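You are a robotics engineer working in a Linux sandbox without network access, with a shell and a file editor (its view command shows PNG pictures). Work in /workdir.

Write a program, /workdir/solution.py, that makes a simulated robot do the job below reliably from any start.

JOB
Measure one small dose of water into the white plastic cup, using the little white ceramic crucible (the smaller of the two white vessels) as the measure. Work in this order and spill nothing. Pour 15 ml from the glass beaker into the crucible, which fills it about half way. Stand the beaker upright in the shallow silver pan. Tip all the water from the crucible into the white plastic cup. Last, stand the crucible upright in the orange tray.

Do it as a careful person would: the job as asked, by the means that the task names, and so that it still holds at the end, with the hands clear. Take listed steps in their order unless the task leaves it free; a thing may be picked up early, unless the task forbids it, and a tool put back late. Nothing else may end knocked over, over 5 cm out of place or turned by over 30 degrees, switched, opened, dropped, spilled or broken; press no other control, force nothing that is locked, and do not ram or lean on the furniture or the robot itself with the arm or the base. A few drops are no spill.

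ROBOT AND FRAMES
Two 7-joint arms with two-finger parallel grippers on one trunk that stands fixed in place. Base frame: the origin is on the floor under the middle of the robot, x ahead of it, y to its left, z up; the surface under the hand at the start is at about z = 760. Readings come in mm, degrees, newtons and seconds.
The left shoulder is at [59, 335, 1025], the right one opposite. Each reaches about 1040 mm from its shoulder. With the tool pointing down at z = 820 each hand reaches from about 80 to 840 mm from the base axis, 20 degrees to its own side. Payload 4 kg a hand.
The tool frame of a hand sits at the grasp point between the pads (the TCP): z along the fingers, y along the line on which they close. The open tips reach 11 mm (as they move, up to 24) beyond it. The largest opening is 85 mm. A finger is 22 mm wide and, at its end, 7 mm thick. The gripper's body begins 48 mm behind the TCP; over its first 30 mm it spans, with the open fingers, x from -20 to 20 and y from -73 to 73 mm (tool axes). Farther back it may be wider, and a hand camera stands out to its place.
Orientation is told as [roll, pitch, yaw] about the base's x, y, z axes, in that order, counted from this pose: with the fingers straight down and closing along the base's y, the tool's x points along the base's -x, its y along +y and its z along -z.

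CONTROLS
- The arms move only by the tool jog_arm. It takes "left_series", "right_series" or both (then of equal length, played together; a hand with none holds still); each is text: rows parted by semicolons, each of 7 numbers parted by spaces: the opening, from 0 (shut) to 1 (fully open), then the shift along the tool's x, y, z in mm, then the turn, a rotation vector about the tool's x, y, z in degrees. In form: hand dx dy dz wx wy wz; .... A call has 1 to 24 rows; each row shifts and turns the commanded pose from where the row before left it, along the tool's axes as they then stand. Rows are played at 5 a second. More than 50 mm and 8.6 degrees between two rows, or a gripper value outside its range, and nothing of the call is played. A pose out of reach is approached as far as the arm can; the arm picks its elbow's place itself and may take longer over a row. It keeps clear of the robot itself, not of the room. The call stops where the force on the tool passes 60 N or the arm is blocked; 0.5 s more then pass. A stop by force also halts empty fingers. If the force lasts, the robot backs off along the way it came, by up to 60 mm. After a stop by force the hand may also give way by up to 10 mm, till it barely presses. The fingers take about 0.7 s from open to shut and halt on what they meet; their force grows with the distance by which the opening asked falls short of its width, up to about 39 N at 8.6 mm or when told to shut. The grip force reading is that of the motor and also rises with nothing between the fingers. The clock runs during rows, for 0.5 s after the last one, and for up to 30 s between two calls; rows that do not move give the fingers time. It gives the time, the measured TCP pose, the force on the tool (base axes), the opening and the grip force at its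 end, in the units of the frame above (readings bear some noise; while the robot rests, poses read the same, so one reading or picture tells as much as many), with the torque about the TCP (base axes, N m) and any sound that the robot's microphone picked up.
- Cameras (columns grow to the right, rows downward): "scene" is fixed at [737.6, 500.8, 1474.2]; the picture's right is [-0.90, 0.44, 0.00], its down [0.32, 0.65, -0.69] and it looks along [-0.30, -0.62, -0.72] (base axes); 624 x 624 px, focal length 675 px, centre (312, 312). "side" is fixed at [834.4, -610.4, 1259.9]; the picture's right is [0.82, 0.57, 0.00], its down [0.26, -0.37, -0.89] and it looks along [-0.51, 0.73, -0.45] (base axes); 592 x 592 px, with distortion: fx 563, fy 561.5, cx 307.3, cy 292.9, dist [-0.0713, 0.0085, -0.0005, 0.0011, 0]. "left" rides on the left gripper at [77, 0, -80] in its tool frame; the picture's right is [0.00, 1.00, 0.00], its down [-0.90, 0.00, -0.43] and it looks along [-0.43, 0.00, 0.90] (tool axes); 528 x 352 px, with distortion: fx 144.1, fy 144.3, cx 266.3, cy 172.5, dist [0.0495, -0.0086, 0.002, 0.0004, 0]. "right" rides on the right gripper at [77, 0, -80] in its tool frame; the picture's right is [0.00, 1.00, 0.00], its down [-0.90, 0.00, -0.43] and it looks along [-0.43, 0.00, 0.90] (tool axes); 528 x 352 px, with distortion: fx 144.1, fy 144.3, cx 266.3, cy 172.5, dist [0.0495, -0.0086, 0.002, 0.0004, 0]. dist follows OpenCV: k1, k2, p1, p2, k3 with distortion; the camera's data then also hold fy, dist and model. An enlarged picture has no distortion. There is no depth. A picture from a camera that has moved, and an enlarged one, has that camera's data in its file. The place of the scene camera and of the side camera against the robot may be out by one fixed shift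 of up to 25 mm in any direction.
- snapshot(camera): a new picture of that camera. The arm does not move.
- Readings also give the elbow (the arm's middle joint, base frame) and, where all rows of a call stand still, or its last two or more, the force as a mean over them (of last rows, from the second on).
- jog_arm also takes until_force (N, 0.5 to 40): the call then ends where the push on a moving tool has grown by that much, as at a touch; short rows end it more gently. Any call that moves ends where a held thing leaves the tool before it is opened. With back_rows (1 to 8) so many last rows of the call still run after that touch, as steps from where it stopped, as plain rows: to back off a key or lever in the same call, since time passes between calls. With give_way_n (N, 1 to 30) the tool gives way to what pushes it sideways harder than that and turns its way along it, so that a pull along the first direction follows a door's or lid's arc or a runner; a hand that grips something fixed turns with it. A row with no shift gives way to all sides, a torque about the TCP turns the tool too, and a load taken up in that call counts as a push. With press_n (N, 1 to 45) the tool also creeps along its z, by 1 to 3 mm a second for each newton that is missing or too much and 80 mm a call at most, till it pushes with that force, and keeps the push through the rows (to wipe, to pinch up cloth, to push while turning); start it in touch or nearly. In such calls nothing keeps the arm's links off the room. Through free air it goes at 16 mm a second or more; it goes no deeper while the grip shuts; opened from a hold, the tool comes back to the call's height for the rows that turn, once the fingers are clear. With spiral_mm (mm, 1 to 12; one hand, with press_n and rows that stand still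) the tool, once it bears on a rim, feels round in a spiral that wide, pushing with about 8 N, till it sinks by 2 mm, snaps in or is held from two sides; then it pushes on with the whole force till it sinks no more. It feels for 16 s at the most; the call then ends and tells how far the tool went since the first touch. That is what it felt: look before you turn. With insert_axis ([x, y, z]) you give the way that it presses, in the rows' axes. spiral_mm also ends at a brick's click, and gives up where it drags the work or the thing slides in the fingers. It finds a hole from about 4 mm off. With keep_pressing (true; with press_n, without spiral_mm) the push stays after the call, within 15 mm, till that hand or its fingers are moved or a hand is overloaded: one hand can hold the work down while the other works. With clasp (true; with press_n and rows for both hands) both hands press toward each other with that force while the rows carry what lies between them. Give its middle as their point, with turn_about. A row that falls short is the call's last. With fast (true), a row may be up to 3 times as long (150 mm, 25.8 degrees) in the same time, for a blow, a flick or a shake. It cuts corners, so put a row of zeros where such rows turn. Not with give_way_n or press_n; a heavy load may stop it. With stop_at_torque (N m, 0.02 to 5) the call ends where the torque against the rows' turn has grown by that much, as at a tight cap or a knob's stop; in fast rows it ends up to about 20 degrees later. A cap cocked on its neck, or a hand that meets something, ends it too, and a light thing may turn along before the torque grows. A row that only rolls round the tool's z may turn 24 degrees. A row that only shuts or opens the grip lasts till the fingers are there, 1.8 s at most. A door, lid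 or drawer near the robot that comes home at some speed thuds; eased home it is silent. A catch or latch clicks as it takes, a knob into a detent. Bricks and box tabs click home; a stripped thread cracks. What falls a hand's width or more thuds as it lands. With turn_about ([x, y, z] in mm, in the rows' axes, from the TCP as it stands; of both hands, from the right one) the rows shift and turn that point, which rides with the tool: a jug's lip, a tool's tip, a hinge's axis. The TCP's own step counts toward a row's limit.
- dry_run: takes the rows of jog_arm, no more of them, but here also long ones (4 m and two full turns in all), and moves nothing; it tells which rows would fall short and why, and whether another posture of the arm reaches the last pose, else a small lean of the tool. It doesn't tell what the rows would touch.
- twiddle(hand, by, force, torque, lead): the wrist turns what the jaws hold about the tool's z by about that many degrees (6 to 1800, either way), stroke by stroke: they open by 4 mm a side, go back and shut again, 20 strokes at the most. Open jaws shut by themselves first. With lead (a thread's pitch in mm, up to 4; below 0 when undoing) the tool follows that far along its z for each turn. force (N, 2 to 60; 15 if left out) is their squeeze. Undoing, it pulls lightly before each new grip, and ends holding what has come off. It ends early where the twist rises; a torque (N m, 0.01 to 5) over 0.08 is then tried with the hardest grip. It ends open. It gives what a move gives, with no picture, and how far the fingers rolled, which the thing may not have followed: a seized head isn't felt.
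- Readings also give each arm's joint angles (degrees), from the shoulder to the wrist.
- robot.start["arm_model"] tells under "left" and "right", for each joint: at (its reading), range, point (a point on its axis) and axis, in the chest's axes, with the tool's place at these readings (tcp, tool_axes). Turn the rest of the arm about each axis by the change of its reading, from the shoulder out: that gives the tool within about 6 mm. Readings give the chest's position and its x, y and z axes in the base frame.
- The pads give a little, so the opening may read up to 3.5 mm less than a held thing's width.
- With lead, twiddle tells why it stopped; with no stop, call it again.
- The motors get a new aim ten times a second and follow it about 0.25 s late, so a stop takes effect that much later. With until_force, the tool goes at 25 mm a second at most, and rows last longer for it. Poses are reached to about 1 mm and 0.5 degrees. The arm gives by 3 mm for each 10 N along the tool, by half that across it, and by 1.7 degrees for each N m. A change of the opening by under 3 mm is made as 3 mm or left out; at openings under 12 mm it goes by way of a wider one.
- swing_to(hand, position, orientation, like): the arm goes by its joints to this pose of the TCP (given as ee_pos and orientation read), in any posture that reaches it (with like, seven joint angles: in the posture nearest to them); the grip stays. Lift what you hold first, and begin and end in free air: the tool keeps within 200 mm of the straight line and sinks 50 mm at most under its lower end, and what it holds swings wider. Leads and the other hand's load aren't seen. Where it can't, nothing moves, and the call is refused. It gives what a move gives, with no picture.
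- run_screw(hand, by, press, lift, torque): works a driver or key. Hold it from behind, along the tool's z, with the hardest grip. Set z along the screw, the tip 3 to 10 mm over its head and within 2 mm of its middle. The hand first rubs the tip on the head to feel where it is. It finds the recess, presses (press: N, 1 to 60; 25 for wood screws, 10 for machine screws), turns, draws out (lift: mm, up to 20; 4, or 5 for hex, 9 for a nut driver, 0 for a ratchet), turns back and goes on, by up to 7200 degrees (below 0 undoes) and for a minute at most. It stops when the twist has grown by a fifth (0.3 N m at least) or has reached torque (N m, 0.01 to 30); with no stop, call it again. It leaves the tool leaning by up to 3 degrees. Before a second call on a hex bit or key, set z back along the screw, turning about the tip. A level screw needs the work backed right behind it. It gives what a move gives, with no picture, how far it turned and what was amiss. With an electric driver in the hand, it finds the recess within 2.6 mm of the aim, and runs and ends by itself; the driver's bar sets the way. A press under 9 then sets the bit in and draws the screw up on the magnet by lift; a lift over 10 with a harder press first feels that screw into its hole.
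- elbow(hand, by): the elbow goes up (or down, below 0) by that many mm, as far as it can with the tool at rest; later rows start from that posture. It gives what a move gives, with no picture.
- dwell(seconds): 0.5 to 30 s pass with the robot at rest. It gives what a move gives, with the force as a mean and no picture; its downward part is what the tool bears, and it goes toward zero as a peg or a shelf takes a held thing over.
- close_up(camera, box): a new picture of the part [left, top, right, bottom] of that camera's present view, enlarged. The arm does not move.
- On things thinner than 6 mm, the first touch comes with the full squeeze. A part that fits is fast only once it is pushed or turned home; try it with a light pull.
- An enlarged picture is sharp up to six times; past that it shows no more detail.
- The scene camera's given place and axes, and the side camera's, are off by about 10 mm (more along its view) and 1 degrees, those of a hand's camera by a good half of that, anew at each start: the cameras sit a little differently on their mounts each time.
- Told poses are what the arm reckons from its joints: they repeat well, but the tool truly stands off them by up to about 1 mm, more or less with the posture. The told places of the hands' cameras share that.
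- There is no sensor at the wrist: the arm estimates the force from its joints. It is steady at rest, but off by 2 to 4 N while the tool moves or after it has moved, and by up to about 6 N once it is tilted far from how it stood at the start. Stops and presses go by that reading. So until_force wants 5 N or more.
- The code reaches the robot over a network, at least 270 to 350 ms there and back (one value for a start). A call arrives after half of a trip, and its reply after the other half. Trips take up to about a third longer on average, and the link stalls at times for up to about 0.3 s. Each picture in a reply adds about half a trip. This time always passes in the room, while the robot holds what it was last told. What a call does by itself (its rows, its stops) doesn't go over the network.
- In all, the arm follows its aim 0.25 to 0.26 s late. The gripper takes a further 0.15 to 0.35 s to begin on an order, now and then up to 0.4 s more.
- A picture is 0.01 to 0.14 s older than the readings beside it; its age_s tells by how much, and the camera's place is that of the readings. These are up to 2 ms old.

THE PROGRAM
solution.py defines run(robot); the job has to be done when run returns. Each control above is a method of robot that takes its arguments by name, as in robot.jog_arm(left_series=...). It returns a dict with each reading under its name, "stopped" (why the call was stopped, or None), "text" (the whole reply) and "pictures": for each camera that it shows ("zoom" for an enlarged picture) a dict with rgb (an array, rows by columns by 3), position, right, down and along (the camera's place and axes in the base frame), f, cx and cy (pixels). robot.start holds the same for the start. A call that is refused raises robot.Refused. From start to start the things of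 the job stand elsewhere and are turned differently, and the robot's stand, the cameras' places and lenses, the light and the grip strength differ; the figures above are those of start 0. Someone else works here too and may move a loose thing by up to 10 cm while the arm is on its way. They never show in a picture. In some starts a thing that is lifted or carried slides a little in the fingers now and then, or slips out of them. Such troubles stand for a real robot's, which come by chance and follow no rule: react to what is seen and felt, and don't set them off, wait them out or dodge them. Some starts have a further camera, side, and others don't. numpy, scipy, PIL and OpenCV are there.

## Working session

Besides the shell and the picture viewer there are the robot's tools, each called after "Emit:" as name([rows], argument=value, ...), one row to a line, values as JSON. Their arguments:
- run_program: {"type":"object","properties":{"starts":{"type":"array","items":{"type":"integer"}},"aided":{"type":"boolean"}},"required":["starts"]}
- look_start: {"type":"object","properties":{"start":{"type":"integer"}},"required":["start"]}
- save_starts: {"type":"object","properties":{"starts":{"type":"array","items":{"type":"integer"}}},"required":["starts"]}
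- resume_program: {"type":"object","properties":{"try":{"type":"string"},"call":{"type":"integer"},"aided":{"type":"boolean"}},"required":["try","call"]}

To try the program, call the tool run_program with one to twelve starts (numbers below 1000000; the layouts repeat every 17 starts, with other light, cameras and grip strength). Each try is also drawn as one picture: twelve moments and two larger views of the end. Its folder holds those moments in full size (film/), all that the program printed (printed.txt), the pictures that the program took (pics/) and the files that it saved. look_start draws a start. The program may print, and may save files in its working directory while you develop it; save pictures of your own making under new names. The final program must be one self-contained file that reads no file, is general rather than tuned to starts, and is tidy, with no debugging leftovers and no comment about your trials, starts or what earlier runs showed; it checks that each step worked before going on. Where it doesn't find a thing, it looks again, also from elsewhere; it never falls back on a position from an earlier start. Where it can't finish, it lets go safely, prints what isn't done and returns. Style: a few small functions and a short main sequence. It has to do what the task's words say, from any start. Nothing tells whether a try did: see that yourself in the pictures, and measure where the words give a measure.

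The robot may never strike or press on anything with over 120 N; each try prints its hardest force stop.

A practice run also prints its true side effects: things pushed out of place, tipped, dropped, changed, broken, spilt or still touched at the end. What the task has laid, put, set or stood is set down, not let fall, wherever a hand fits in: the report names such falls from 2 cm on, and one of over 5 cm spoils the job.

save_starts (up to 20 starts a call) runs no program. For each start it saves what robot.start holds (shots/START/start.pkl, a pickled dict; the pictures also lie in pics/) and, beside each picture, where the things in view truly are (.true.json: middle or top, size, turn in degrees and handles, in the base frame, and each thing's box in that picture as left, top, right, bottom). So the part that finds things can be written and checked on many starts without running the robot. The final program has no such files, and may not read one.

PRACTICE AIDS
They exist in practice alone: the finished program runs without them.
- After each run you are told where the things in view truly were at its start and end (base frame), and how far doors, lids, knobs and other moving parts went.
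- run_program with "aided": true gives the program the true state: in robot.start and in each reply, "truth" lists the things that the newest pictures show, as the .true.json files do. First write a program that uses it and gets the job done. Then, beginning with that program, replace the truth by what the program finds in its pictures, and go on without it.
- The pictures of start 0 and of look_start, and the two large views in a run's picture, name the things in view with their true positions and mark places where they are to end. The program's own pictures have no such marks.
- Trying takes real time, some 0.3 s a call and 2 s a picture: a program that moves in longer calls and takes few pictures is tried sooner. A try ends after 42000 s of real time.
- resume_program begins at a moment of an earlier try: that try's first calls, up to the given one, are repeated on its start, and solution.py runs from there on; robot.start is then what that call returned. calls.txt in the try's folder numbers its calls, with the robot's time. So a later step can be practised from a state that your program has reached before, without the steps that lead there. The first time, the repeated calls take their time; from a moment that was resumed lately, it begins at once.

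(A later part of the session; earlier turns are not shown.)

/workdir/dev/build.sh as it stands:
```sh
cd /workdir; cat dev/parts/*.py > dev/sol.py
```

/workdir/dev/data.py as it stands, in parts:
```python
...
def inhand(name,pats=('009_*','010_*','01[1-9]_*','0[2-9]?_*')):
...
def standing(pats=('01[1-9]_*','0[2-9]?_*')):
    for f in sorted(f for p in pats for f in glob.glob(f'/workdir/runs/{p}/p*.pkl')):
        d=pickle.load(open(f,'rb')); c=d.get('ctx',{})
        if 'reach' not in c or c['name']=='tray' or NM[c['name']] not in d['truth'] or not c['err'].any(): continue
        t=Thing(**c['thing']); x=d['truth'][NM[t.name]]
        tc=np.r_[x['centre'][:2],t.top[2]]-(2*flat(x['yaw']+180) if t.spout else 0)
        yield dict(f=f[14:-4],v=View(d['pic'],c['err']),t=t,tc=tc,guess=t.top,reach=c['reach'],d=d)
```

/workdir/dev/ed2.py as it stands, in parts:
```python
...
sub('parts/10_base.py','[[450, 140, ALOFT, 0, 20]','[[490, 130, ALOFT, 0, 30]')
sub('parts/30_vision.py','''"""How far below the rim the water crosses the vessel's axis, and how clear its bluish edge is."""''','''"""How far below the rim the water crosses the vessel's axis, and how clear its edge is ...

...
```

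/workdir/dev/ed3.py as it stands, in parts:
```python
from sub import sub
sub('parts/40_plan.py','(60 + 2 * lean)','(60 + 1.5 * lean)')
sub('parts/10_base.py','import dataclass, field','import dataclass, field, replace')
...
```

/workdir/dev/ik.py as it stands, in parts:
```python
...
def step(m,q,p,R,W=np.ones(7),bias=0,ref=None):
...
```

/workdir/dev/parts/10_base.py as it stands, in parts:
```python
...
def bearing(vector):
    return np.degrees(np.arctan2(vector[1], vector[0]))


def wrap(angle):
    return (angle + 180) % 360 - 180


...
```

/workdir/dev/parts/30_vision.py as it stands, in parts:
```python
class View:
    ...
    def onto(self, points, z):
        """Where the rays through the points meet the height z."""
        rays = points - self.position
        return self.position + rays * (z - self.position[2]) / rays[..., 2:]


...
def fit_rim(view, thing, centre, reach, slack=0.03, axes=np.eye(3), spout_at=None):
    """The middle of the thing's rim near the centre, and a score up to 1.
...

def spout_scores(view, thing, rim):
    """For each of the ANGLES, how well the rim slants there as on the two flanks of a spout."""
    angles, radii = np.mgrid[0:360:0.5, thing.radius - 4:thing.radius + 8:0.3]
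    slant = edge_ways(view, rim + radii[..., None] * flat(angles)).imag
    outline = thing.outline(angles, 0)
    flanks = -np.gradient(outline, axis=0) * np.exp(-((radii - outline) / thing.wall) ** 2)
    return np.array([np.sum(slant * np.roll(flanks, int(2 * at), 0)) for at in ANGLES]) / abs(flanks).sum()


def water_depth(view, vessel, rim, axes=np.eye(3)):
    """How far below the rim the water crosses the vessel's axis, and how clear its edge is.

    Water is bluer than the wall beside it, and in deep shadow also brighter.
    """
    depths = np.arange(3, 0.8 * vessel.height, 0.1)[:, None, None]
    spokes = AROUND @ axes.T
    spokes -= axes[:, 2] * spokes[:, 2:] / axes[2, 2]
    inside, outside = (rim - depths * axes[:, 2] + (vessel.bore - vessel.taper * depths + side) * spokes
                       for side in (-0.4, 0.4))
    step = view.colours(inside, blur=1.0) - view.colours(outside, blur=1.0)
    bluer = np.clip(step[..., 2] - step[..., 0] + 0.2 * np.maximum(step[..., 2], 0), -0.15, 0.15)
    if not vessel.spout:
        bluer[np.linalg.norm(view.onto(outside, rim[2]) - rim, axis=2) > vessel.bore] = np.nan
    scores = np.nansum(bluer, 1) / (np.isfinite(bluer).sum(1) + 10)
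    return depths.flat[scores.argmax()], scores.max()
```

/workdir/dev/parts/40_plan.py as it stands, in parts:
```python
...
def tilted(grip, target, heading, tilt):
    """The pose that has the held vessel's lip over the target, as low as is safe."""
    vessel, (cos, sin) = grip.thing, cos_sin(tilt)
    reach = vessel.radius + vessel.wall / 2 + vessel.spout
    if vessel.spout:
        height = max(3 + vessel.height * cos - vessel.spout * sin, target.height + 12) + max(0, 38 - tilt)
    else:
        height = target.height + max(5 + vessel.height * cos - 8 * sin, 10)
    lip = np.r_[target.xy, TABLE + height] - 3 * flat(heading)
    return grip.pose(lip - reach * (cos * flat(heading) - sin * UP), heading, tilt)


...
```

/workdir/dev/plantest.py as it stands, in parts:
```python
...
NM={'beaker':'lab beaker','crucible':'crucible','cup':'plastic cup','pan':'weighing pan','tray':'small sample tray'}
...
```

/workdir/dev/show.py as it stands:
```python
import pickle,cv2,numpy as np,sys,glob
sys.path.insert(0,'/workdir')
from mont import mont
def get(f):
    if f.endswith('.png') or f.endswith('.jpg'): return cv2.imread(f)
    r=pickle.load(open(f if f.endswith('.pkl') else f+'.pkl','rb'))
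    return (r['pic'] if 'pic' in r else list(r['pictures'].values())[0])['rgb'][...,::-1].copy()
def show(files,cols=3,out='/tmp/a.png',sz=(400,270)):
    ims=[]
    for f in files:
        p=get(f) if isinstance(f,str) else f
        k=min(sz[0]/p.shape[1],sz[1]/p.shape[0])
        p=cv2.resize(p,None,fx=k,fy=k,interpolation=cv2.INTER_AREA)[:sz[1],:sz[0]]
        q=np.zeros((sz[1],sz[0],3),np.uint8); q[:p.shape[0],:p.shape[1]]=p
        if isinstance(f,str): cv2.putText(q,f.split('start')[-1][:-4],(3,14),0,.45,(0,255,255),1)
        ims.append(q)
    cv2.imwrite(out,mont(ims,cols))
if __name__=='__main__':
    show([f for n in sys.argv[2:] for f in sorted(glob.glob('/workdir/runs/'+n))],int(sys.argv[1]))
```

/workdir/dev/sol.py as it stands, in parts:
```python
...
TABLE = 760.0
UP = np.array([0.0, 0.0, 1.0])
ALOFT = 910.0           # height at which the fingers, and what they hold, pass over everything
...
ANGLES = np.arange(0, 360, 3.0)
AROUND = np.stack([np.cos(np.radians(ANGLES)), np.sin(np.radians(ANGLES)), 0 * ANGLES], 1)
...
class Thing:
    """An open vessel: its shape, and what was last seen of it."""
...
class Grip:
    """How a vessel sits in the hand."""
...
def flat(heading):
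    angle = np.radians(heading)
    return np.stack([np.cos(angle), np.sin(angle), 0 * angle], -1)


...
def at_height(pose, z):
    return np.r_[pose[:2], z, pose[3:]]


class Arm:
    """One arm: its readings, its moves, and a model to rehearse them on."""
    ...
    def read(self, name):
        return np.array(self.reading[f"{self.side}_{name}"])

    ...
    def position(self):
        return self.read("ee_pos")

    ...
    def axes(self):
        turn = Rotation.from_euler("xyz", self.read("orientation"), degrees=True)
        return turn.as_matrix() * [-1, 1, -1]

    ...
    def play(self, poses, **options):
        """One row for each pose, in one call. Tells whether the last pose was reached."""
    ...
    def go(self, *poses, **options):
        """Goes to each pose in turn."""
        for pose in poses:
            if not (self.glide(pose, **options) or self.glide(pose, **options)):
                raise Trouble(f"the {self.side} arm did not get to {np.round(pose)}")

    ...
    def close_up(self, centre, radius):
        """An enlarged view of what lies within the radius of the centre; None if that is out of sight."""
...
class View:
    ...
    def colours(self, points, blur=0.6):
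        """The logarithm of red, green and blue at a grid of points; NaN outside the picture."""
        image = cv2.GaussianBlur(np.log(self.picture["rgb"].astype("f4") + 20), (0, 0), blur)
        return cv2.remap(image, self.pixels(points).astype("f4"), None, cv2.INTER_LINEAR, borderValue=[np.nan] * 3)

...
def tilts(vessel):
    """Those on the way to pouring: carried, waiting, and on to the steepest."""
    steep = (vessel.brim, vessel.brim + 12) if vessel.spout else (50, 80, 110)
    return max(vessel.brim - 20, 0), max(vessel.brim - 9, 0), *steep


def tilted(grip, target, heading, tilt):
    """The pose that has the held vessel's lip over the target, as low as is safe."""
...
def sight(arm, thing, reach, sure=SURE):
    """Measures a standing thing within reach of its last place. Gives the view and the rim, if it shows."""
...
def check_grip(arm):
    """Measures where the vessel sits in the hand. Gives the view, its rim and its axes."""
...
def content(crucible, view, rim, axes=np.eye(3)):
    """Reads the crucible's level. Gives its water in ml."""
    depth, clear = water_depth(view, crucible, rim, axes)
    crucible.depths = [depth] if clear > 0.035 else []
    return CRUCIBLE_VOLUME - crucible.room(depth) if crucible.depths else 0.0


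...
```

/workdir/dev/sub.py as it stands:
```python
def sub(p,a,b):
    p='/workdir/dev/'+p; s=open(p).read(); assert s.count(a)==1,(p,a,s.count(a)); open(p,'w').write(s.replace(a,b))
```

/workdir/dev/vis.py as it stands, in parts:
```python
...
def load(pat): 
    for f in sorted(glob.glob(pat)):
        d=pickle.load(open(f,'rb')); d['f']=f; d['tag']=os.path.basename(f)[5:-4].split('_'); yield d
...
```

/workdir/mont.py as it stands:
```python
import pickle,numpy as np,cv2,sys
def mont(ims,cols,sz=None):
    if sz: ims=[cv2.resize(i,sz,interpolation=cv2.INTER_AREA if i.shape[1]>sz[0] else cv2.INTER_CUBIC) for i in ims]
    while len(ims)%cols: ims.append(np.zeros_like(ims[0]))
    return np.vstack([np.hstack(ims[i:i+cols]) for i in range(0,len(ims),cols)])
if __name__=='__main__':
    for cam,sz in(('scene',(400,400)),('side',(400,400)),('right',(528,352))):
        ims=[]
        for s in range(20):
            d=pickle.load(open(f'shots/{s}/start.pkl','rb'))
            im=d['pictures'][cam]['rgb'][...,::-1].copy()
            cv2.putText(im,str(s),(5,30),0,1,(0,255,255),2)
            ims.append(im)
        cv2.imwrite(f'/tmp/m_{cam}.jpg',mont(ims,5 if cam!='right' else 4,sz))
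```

View /tmp/a.png

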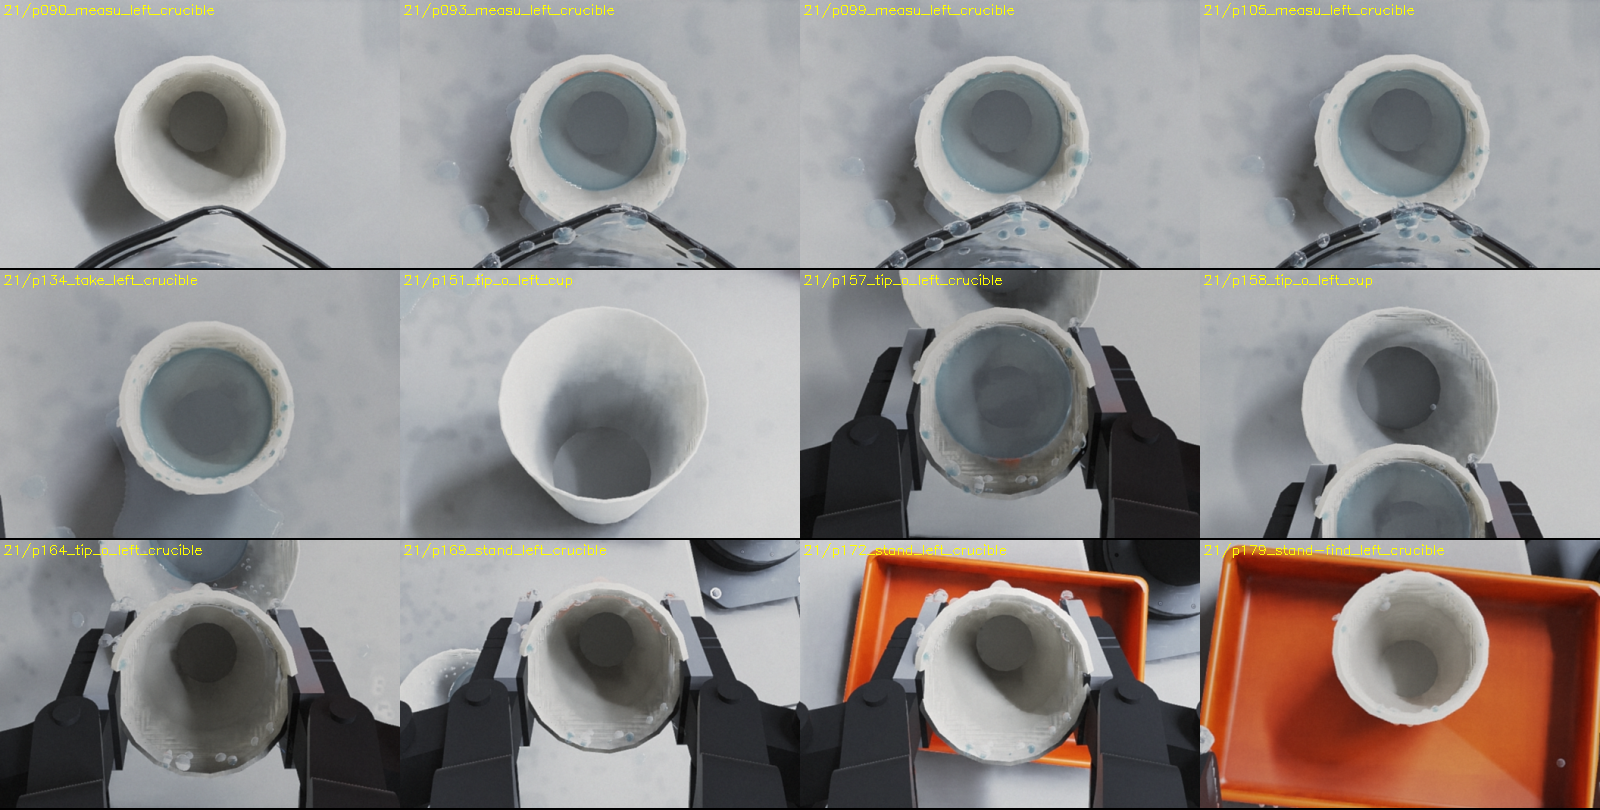

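```bash
cd /workdir/dev && cat > ed4.py <<'E'
from sub import sub
sub('parts/30_vision.py','''    depths = np.arange(3, 0.8 * vessel.height, 0.1)[:, None, None]''','''    depths = vessel.height * np.arange(0.1, 0.8, 0.002)[:, None, None]''')
sub('parts/30_vision.py','''    bluer = np.clip(step[..., 2] - step[..., 0] + 0.2 * np.maximum(step[..., 2], 0), -0.15, 0.15)
    if not vessel.spout:
        bluer[np.linalg.norm(view.onto(outside, rim[2]) - rim, axis=2) > vessel.bore] = np.nan
    scores = np.nansum(bluer, 1) / (np.isfinite(bluer).sum(1) + 10)
''','''    signs = step[..., 2] - step[..., 0]
    if vessel.name == "crucible":
        hidden = np.linalg.norm(view.onto(outside, rim[2]) - rim, axis=2) > vessel.bore
        signs += np.where(hidden, np.nan, 0.2 * np.maximum(step[..., 2], 0))
    scores = np.nansum(np.clip(signs, -0.15, 0.15), 1) / (np.isfinite(signs).sum(1) + 10)
''')
sub('parts/30_vision.py','Water is bluer than the wall beside it, and in deep shadow also brighter.','Water is bluer than the wall beside it, and in the shade of the crucible also brighter.')
sub('parts/40_plan.py','+ max(0, 38 - tilt)','+ 1.5 * max(0, 38 - tilt)')
E
python3 ed4.py; sh build.sh; cat > lvl5.py <<'E'
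from data import *
last=None
for x in standing():
    if x['t'].name!='beaker': continue
    v,t=x['v'],x['t']; c,sc=fit_rim(v,t,x['guess'],x['reach']); h=ANGLES[spout_scores(v,t,c).argmax()]
    dd,k=water_depth(v,t,fit_rim(v,t,c,3,spout_at=h)[0]); run=x['f'].split('/')[0]
    if run!=last: print('\n',run,end=': '); last=run
    print('%.1f(%d)'%(dd,k*1000),end=' ')
E
python3 lvl5.py; echo; sed -n '86,94p' ../runs/012_start21/calls.txt | cut -c1-150; sed -n '86,92p' ../runs/012_start23/calls.txt | cut -c1-100
```

```text
 011_start10: 45.0(59) 45.2(59) 44.7(61) 50.0(53) 
 011_start11: 42.9(53) 43.5(56) 45.4(43) 44.3(41) 
 011_start4: 44.5(101) 44.7(93) 44.3(103) 50.0(101) 
 011_start6: 44.5(118) 44.3(115) 45.4(86) 50.0(110) 
 012_start11: 42.9(53) 43.3(54) 45.6(42) 
 012_start2: 44.7(109) 44.8(109) 45.6(59) 49.2(100) 
 012_start21: 45.2(88) 45.2(85) 44.3(91) 50.4(75) 
 012_start23: 44.7(110) 44.8(110) 45.6(74) 49.2(106) 
 012_start27: 42.9(61) 43.3(62) 45.4(46) 
 012_start33: 45.2(76) 45.2(79) 44.8(61) 49.4(65) 
86 174.0 s jog_arm
87 174.3 s close_up
88 174.9 s close_up
89 176.4 s jog_arm
90 176.8 s close_up
91 180.4 s jog_arm
92 182.3 s dwell
93 182.6 s close_up
94 183.2 s close_up
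86 165.7 s close_up
87 166.1 s close_up
88 167.7 s jog_arm
89 168.1 s close_up
90 171.8 s jog_arm
91 173.6 s dwell
92 174.0 s close_up
```

```bash
cd /workdir/dev && cp ../solution.py stub_harness.py && cat stub_harness.py && cat > pourx2.py <<'E'
import sys,pickle,glob,os,fcntl,importlib.util; sys.path.insert(0,'/workdir/dev')
import numpy as np
from sol import *
np.set_printoptions(suppress=True,precision=1,linewidth=200)
def pop():
    with open('/workdir/dev/queue.txt','r+') as f:
        fcntl.flock(f,fcntl.LOCK_EX); L=f.read().splitlines(); f.seek(0); f.truncate(); f.write('\n'.join(L[1:])+'\n')
    return eval('dict(%s)'%L[0]),L[0]
def plane(view,t,rim,ax):
    """water ring fitted on its own: height of its plane over the TCP"""
    d,k=water_depth(view,t,rim,ax); c=rim-d*ax[:,2]
    for _ in range(3):
        rr=t.bore+np.arange(-2,2.01,.1); pts=c+rr[None,:,None]*AROUND[:,None]; col=view.colours(pts,1.0); b=col[...,2]-col[...,0]; g=np.nan_to_num(b[:,:-6]-b[:,6:])
        w=np.maximum(g,0)**3; r=(w*rr[3:-3]).sum(1)/(w.sum(1)+1e-12); P=c+r[:,None]*AROUND; cl=np.clip(g.max(1),0,.1)*10
        c=least_squares(lambda m:(np.linalg.norm(view.onto(P,m[2])-m,axis=1)-t.bore)*cl,c,loss='cauchy',f_scale=.15).x
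    return d,rim[2]-c[2],c[2]
def run(robot):
    P,line=pop(); src='/workdir/runs/'+P['src']; n=P['n']
    def ld(pat,n): return pickle.load(open([f for f in sorted(glob.glob(src+'/p*'+pat+'.pkl')) if int(os.path.basename(f)[1:4])<=n][-1],'rb'))
    db,dc=ld('beaker',n),ld('crucible',n); side=db['kw']['camera']
    beaker,cru=Thing(**db['ctx']['thing']),Thing(**dc['ctx']['thing'])
    class R:
        start=pickle.load(open(src+'/start.pkl','rb')); Refused=robot.Refused
        def __getattr__(s,k): return getattr(robot,k)
    arm=Arm(R(),side,[beaker,cru]); arm.mount_error=db['ctx']['err']; arm.opening=0; arm.grip=grip=Grip(beaker,*db['ctx']['grip'])
    arm.reading=robot.dwell(seconds=.5); arm.heading=0; heading=arm.heading=arm.pose[3]
    def pose(t):
        return tilted(grip,cru,heading,t)+np.r_[flat(heading)*(P.get('fwd',-3)+3)+flat(heading+90)*P.get('lat',0)+UP*P.get('up',0),0,0]
    arm.go(pose(tilts(beaker)[1]),mm=5); out=[]; vol=0
    for i,(beyond,hold) in enumerate(P['b']):
        w,peak=tilts(beaker)[1],beaker.brim+beyond
        series=[*np.arange(peak,w,-P.get('rate',3))[::-1],*[peak]*hold,*np.arange(peak,w,-P.get('back',4)),w]
        if P.get('pic'):
            k=len(np.arange(peak,w,-P.get('rate',3))); arm.play([pose(t) for t in series[:k]])
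            for j in range(P['pic']):
                v=arm.close_up(cru.top,35); cv2.imwrite('mid%d.png'%j,v.picture['rgb'][...,::-1])
            series=series[k+hold:]
        arm.play([pose(t) for t in series]); robot.dwell(seconds=1)
        s=sight(arm,cru,15); cv2.imwrite('after%d.png'%i,s[0].picture['rgb'][...,::-1]); v=content(cru,*s); beaker.depths=[beaker.depth+(v-vol)/3.42]; vol=v; out+=[v]
    arm.go(pose(tilts(beaker)[0]),at_height(pose(tilts(beaker)[0]),ALOFT),mm=12,degrees=3)
    p=np.r_[cru.xy-75*flat(heading)[:2],ALOFT,heading,grip.lean]; arm.go(p); robot.dwell(seconds=2)
    view,rim,ax=check_grip(arm); a=plane(view,beaker,rim,ax)
    cv2.imwrite('table.png',arm.close_up(np.r_[cru.xy,TABLE],70).picture['rgb'][...,::-1])
    msg='%s %s => vols %s depth %.1f %.2f plane %.2f'%(os.path.basename(os.getcwd()),line,np.array(out),a[0],a[1],a[2]-arm.position[2]); print(msg); open('/workdir/dev/results.txt','a').write(msg+'\n')
E
cat > ../solution.py <<'E'
import sys; sys.path.insert(0,'/workdir/dev')
from pourx2 import run
E
cat > queue.txt <<'E'
src='012_start21',n=90,b=[]
src='012_start21',n=90,b=[(10.5,0)]
src='012_start21',n=90,b=[(7.5,4)]
E
```

```text
import sys; sys.path.insert(0,'/workdir/dev')
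from harness import run
```

Emit:
resume_program(try="012_start21", call=90)

```text
start 21: the program ran to its end; ended at 191 s after 8 calls; force stops 0; side effects: beaker a is still touched; picture: runs/013_start21/film.png
truly, at the start (base frame, mm): lab beaker middle [596.0, -82.0, 807.0], turned -175.0 degrees; crucible middle [541.0, 134.0, 780.0], turned 166.0 degrees; weighing pan middle [597.0, -211.0, 768.0], turned -148.0 degrees; plastic cup middle [482.0, 252.0, 790.0], turned -115.0 degrees; small sample tray middle [389.0, 117.0, 772.0], turned 164.0 degrees; bench cloth middle [363.0, 618.0, 901.0], its own corners [[250.0, 707.0, 901.0], [272.0, 511.0, 901.0], [469.0, 532.0, 901.0], [447.0, 728.0, 901.0]], 100% lying open
truly, at the end (base frame, mm): lab beaker middle [571.0, 201.0, 887.0], turned 60.0 degrees; crucible middle [541.0, 134.0, 780.0], turned 166.0 degrees; weighing pan middle [597.0, -211.0, 768.0], turned -148.0 degrees; plastic cup middle [482.0, 252.0, 790.0], turned -115.0 degrees; small sample tray middle [389.0, 117.0, 772.0], turned 164.0 degrees; keyboard middle [510.0, -540.0, 773.0], turned -87.0 degrees; flat monitor middle [760.0, -600.0, 920.0], turned -93.0 degrees
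truly, parts that move: focus knob turns from 0 (shut) to 270 (open) degrees: 0 at the start, 0 to 0 on the way, 0 at the end
013_start21 src='012_start21',n=90,b=[] => vols [] depth 44.3 44.07 plane -20.88
```

```bash
cd /workdir/dev && cat > queue.txt <<'E'
src='012_start21',n=90,b=[(10.5,0)]
src='012_start21',n=90,b=[(7.5,4)]
src='012_start21',n=90,b=[(10.5,0)],fwd=1,lat=2
src='012_start21',n=90,b=[(7.5,4)],fwd=1,lat=2
src='012_start21',n=90,b=[(6,0)],pic=3
E
```

```text
(no output)
```

Emit:
resume_program(try="012_start21", call=90)

```text
start 21: the program ran to its end; ended at 197 s after 11 calls; force stops 0; side effects: beaker a is still touched; picture: runs/014_start21/film.png
truly, at the start (base frame, mm): lab beaker middle [596.0, -82.0, 807.0], turned -175.0 degrees; crucible middle [541.0, 134.0, 780.0], turned 166.0 degrees; weighing pan middle [597.0, -211.0, 768.0], turned -148.0 degrees; plastic cup middle [482.0, 252.0, 790.0], turned -115.0 degrees; small sample tray middle [389.0, 117.0, 772.0], turned 164.0 degrees; bench cloth middle [363.0, 618.0, 901.0], its own corners [[250.0, 707.0, 901.0], [272.0, 511.0, 901.0], [469.0, 532.0, 901.0], [447.0, 728.0, 901.0]], 100% lying open
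truly, at the end (base frame, mm): lab beaker middle [570.0, 201.0, 887.0], turned 57.0 degrees; crucible middle [541.0, 134.0, 780.0], turned 166.0 degrees; weighing pan middle [597.0, -211.0, 768.0], turned -148.0 degrees; plastic cup middle [482.0, 252.0, 790.0], turned -115.0 degrees; small sample tray middle [389.0, 117.0, 772.0], turned 164.0 degrees; keyboard middle [510.0, -540.0, 773.0], turned -87.0 degrees; flat monitor middle [760.0, -600.0, 920.0], turned -93.0 degrees
014_start21 src='012_start21',n=90,b=[(10.5,0)] => vols [12.] depth 49.4 47.92 plane -24.39
```

Emit:
resume_program(try="012_start21", call=90)

```text
start 21: the program ran to its end; ended at 198 s after 11 calls; force stops 0; side effects: beaker a is still touched; picture: runs/015_start21/film.png
truly, at the start (base frame, mm): lab beaker middle [596.0, -82.0, 807.0], turned -175.0 degrees; crucible middle [541.0, 134.0, 780.0], turned 166.0 degrees; weighing pan middle [597.0, -211.0, 768.0], turned -148.0 degrees; plastic cup middle [482.0, 252.0, 790.0], turned -115.0 degrees; small sample tray middle [389.0, 117.0, 772.0], turned 164.0 degrees; bench cloth middle [363.0, 618.0, 901.0], its own corners [[250.0, 707.0, 901.0], [272.0, 511.0, 901.0], [469.0, 532.0, 901.0], [447.0, 728.0, 901.0]], 100% lying open
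truly, at the end (base frame, mm): lab beaker middle [571.0, 201.0, 887.0], turned 60.0 degrees; crucible middle [541.0, 134.0, 780.0], turned 166.0 degrees; weighing pan middle [597.0, -211.0, 768.0], turned -148.0 degrees; plastic cup middle [482.0, 252.0, 790.0], turned -115.0 degrees; small sample tray middle [389.0, 117.0, 772.0], turned 164.0 degrees; keyboard middle [510.0, -540.0, 773.0], turned -87.0 degrees; flat monitor middle [760.0, -600.0, 920.0], turned -93.0 degrees
015_start21 src='012_start21',n=90,b=[(7.5,4)] => vols [8.] depth 46.7 46.40 plane -22.80
```

Emit:
resume_program(try="012_start21", call=90)

```text
start 21: the program ran to its end; ended at 197 s after 11 calls; force stops 0; side effects: beaker a is still touched; picture: runs/016_start21/film.png
truly, at the start (base frame, mm): lab beaker middle [596.0, -82.0, 807.0], turned -175.0 degrees; crucible middle [541.0, 134.0, 780.0], turned 166.0 degrees; weighing pan middle [597.0, -211.0, 768.0], turned -148.0 degrees; plastic cup middle [482.0, 252.0, 790.0], turned -115.0 degrees; small sample tray middle [389.0, 117.0, 772.0], turned 164.0 degrees; bench cloth middle [363.0, 618.0, 901.0], its own corners [[250.0, 707.0, 901.0], [272.0, 511.0, 901.0], [469.0, 532.0, 901.0], [447.0, 728.0, 901.0]], 100% lying open
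truly, at the end (base frame, mm): lab beaker middle [570.0, 201.0, 887.0], turned 60.0 degrees; crucible middle [541.0, 134.0, 780.0], turned 166.0 degrees; weighing pan middle [597.0, -211.0, 768.0], turned -148.0 degrees; plastic cup middle [482.0, 252.0, 790.0], turned -115.0 degrees; small sample tray middle [389.0, 117.0, 772.0], turned 164.0 degrees; keyboard middle [510.0, -540.0, 773.0], turned -87.0 degrees; flat monitor middle [760.0, -600.0, 920.0], turned -93.0 degrees
016_start21 src='012_start21',n=90,b=[(10.5,0)],fwd=1,lat=2 => vols [12.1] depth 48.1 47.60 plane -23.71
```

Emit:
resume_program(try="012_start21", call=90)

```text
start 21: the program ran to its end; ended at 198 s after 11 calls; force stops 0; side effects: beaker a is still touched; picture: runs/017_start21/film.png
truly, at the start (base frame, mm): lab beaker middle [596.0, -82.0, 807.0], turned -175.0 degrees; crucible middle [541.0, 134.0, 780.0], turned 166.0 degrees; weighing pan middle [597.0, -211.0, 768.0], turned -148.0 degrees; plastic cup middle [482.0, 252.0, 790.0], turned -115.0 degrees; small sample tray middle [389.0, 117.0, 772.0], turned 164.0 degrees; bench cloth middle [363.0, 618.0, 901.0], its own corners [[250.0, 707.0, 901.0], [272.0, 511.0, 901.0], [469.0, 532.0, 901.0], [447.0, 728.0, 901.0]], 100% lying open
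truly, at the end (base frame, mm): lab beaker middle [570.0, 199.0, 887.0], turned 57.0 degrees; crucible middle [541.0, 133.0, 780.0], turned 167.0 degrees; weighing pan middle [597.0, -211.0, 768.0], turned -148.0 degrees; plastic cup middle [482.0, 252.0, 790.0], turned -115.0 degrees; small sample tray middle [389.0, 117.0, 772.0], turned 164.0 degrees; keyboard middle [510.0, -540.0, 773.0], turned -87.0 degrees; flat monitor middle [760.0, -600.0, 920.0], turned -93.0 degrees
017_start21 src='012_start21',n=90,b=[(7.5,4)],fwd=1,lat=2 => vols [3.7] depth 47.7 46.74 plane -23.16
```

Emit:
resume_program(try="012_start21", call=90)

```text
start 21: the program ran to its end; ended at 199 s after 15 calls; force stops 0; side effects: beaker a is still touched; picture: runs/018_start21/film.png
truly, at the start (base frame, mm): lab beaker middle [596.0, -82.0, 807.0], turned -175.0 degrees; crucible middle [541.0, 134.0, 780.0], turned 166.0 degrees; weighing pan middle [597.0, -211.0, 768.0], turned -148.0 degrees; plastic cup middle [482.0, 252.0, 790.0], turned -115.0 degrees; small sample tray middle [389.0, 117.0, 772.0], turned 164.0 degrees; bench cloth middle [363.0, 618.0, 901.0], its own corners [[250.0, 707.0, 901.0], [272.0, 511.0, 901.0], [469.0, 532.0, 901.0], [447.0, 728.0, 901.0]], 100% lying open
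truly, at the end (base frame, mm): lab beaker middle [570.0, 202.0, 888.0], turned 60.0 degrees; crucible middle [541.0, 134.0, 780.0], turned 166.0 degrees; weighing pan middle [597.0, -211.0, 768.0], turned -148.0 degrees; plastic cup middle [482.0, 252.0, 790.0], turned -115.0 degrees; small sample tray middle [389.0, 117.0, 772.0], turned 164.0 degrees; keyboard middle [510.0, -540.0, 773.0], turned -87.0 degrees; flat monitor middle [760.0, -600.0, 920.0], turned -93.0 degrees
018_start21 src='012_start21',n=90,b=[(6,0)],pic=3 => vols [6.] depth 46.4 46.12 plane -22.56
```

```bash
cd /workdir && python3 dev/show.py 4 '01[4-7]_start21/after0.png' '01[4-7]_start21/table.png' '018_start21/mid*.png' '018_start21/table.png'
```

```text
(no output)
```

View /tmp/a.png

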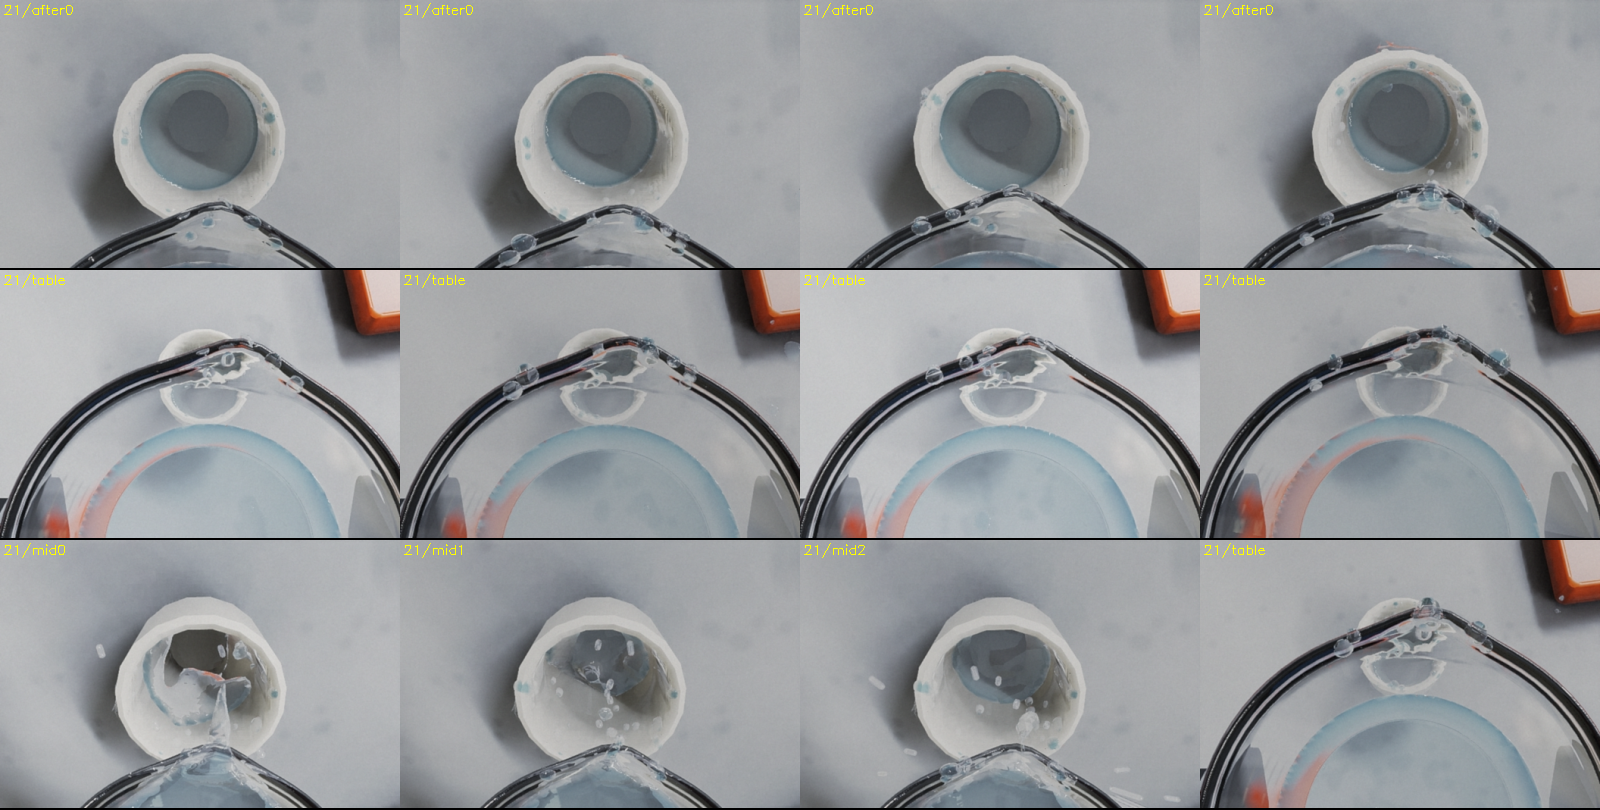

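```bash
cd /workdir && python3 -c "
import sys; sys.path.insert(0,'dev')
from show import *
show(['runs/012_start21/'+f for f in ('p093_measu_left_crucible.pkl','p136_take_left_crucible.pkl')]+['runs/018_start21/mid0.png','runs/018_start21/mid1.png'],2,sz=(700,470))"; grep '^9[0-2] \|^8[6-9] ' runs/012_start21/log.txt | cut -c1-200
```

```text
86 174.0 measure_out jog_arm left [558.9, 177.2, 839.4] [-0.1, -0.4, 66.1] [-17.4, 65.9, -76.3, 86.1, 65.0, 79.4, 50.5] 69.5 [-0.5, 1.1, -3.6] None 
89 176.4 measure_out jog_arm left [561.1, 177.3, 840.0] [0.3, -0.1, 65.8] [-17.2, 66.2, -76.4, 85.1, 64.6, 79.9, 51.5] 69.5 [-1.1, -0.5, -3.6] None 
91 180.4 measure_out/burst jog_arm left [559.5, 176.5, 840.7] [-0.1, -0.4, 65.8] [-17.3, 65.8, -76.4, 85.9, 64.8, 79.5, 50.9] 69.5 [0.3, 1.3, -3.9] None 
92 182.3 measure_out dwell right [330.2, -419.7, 1000.9] [0.1, -0.4, -179.9] [-39.4, 1.0, -21.2, 114.5, 0.6, 64.9, 18.1] 85.3 [-0.6, 0.3, 1.4] None 
```

View /tmp/a.png

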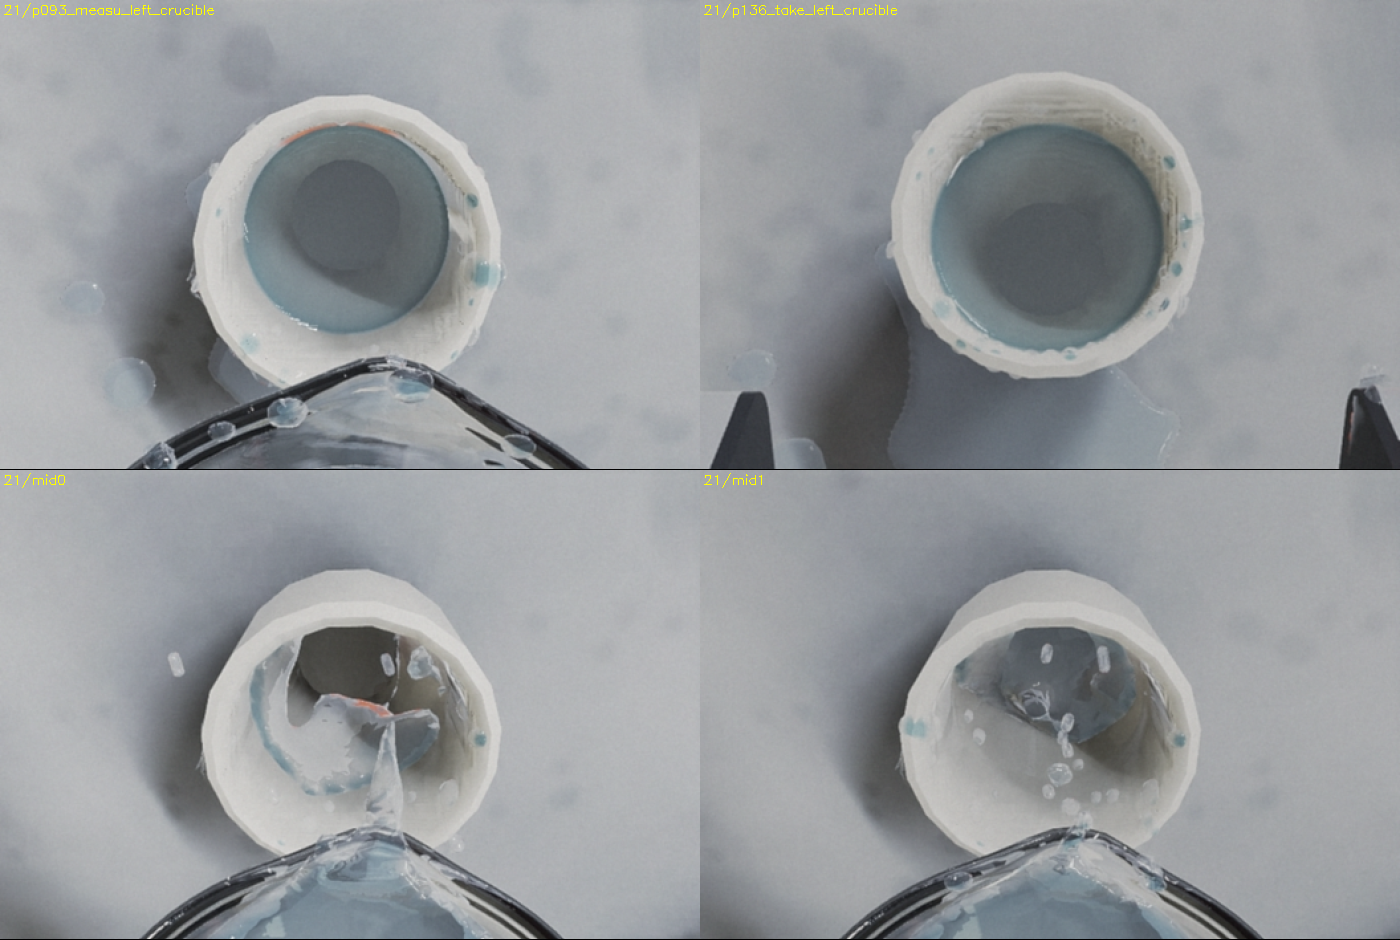

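```bash
cd /workdir/dev && cat > ed5.py <<'E'
from sub import sub
sub('parts/30_vision.py','def spout_scores(view, thing, rim):','def spout_scores(view, thing, rim, axes=np.eye(3)):')
sub('parts/30_vision.py','radii[..., None] * flat(angles)).imag','radii[..., None] * flat(angles) @ axes.T).imag')
E
python3 ed5.py; sh build.sh; cat > tw.py <<'E'
from data import *
last=None
for x in inhand('beaker',('01[0-2]_*',)):
    v,t=x['v'],x['t']; ax=x['ax']; c,sc=fit_rim(v,t,x['guess'],12,.12,ax,0)
    s=spout_scores(v,t,c,ax); i=s.argmax(); tr=wrap(x['d']['truth'][NM['beaker']]['yaw']+180-bearing(ax[:,1])+90)
    run=x['f'].split('/')[0]
    if run!=last: print('\n',run,x['lean'],end=': '); last=run
    print('%d/%.0f(%d)'%(wrap(ANGLES[i]),tr*ax[2,2],s[i]*100),end=' ')
E
python3 tw.py
```

```text
 010_start1 40: 0/0(24) 0/0(23) 0/0(23) 0/-1(23) 0/-2(22) 0/-1(20) 
 010_start11 10: 0/-0(14) 0/-0(14) 0/-0(14) 0/-0(15) 0/-0(15) 0/-1(14) 0/-0(15) 
 010_start16 10: 0/-0(17) -6/-4(16) -6/-4(17) -6/-6(15) -3/-6(14) -9/-8(17) 
 010_start4 40: 0/0(20) 0/0(22) 0/0(25) 0/0(23) 0/0(24) 0/0(26) 
 010_start6 20: 0/-0(15) 0/-0(15) 0/-0(15) 0/-0(14) 0/-0(14) 0/-1(16) 
 011_start10 40: -3/-1(24) 0/-1(25) 0/-1(24) 0/-2(22) 0/-1(21) -3/-1(21) 0/-2(18) 0/-1(20) 
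 011_start11 30: 0/-0(22) 0/-0(24) 0/0(24) 0/0(22) 0/0(20) 0/1(14) 3/2(13) 0/1(11) 12/9(8) 0/9(18) 
 011_start4 40: 0/-1(18) 0/-1(19) 0/-1(19) 0/-1(19) 0/-1(21) 0/-0(21) 0/-0(15) 0/-1(9) 0/-1(12) 
 011_start6 30: 0/-0(21) 0/-0(21) 0/0(21) 0/-1(21) 0/-0(17) 0/0(17) 0/-1(14) 0/-1(12) 0/-1(13) 
 012_start11 30: 0/0(23) 0/0(24) 0/1(24) 0/1(23) 0/1(20) 3/1(19) 
 012_start2 20: 0/-1(16) 0/-1(16) 0/-1(16) 0/-1(14) 0/-1(16) -3/-1(13) -3/-1(12) 0/-1(14) 0/-1(15) 
 012_start21 40: 0/-1(23) 0/-1(23) 0/-1(24) -6/-6(24) -6/-5(23) -6/-5(23) -6/-5(17) -6/-6(19) -6/-10(11) -9/-10(10) 
 012_start23 30: 0/0(23) 0/-0(22) 0/0(22) 0/0(22) 0/-0(16) 0/-0(16) -3/0(10) 0/-0(12) 
 012_start27 30: 0/-1(22) 0/-1(22) 0/-1(22) -3/-3(20) -3/-4(21) -3/-4(19) 
 012_start33 10: 0/0(18) 0/-1(18) 0/0(18) 0/0(19) 0/-1(17) 0/0(14) -3/-2(11) 141/-1(14) 
```

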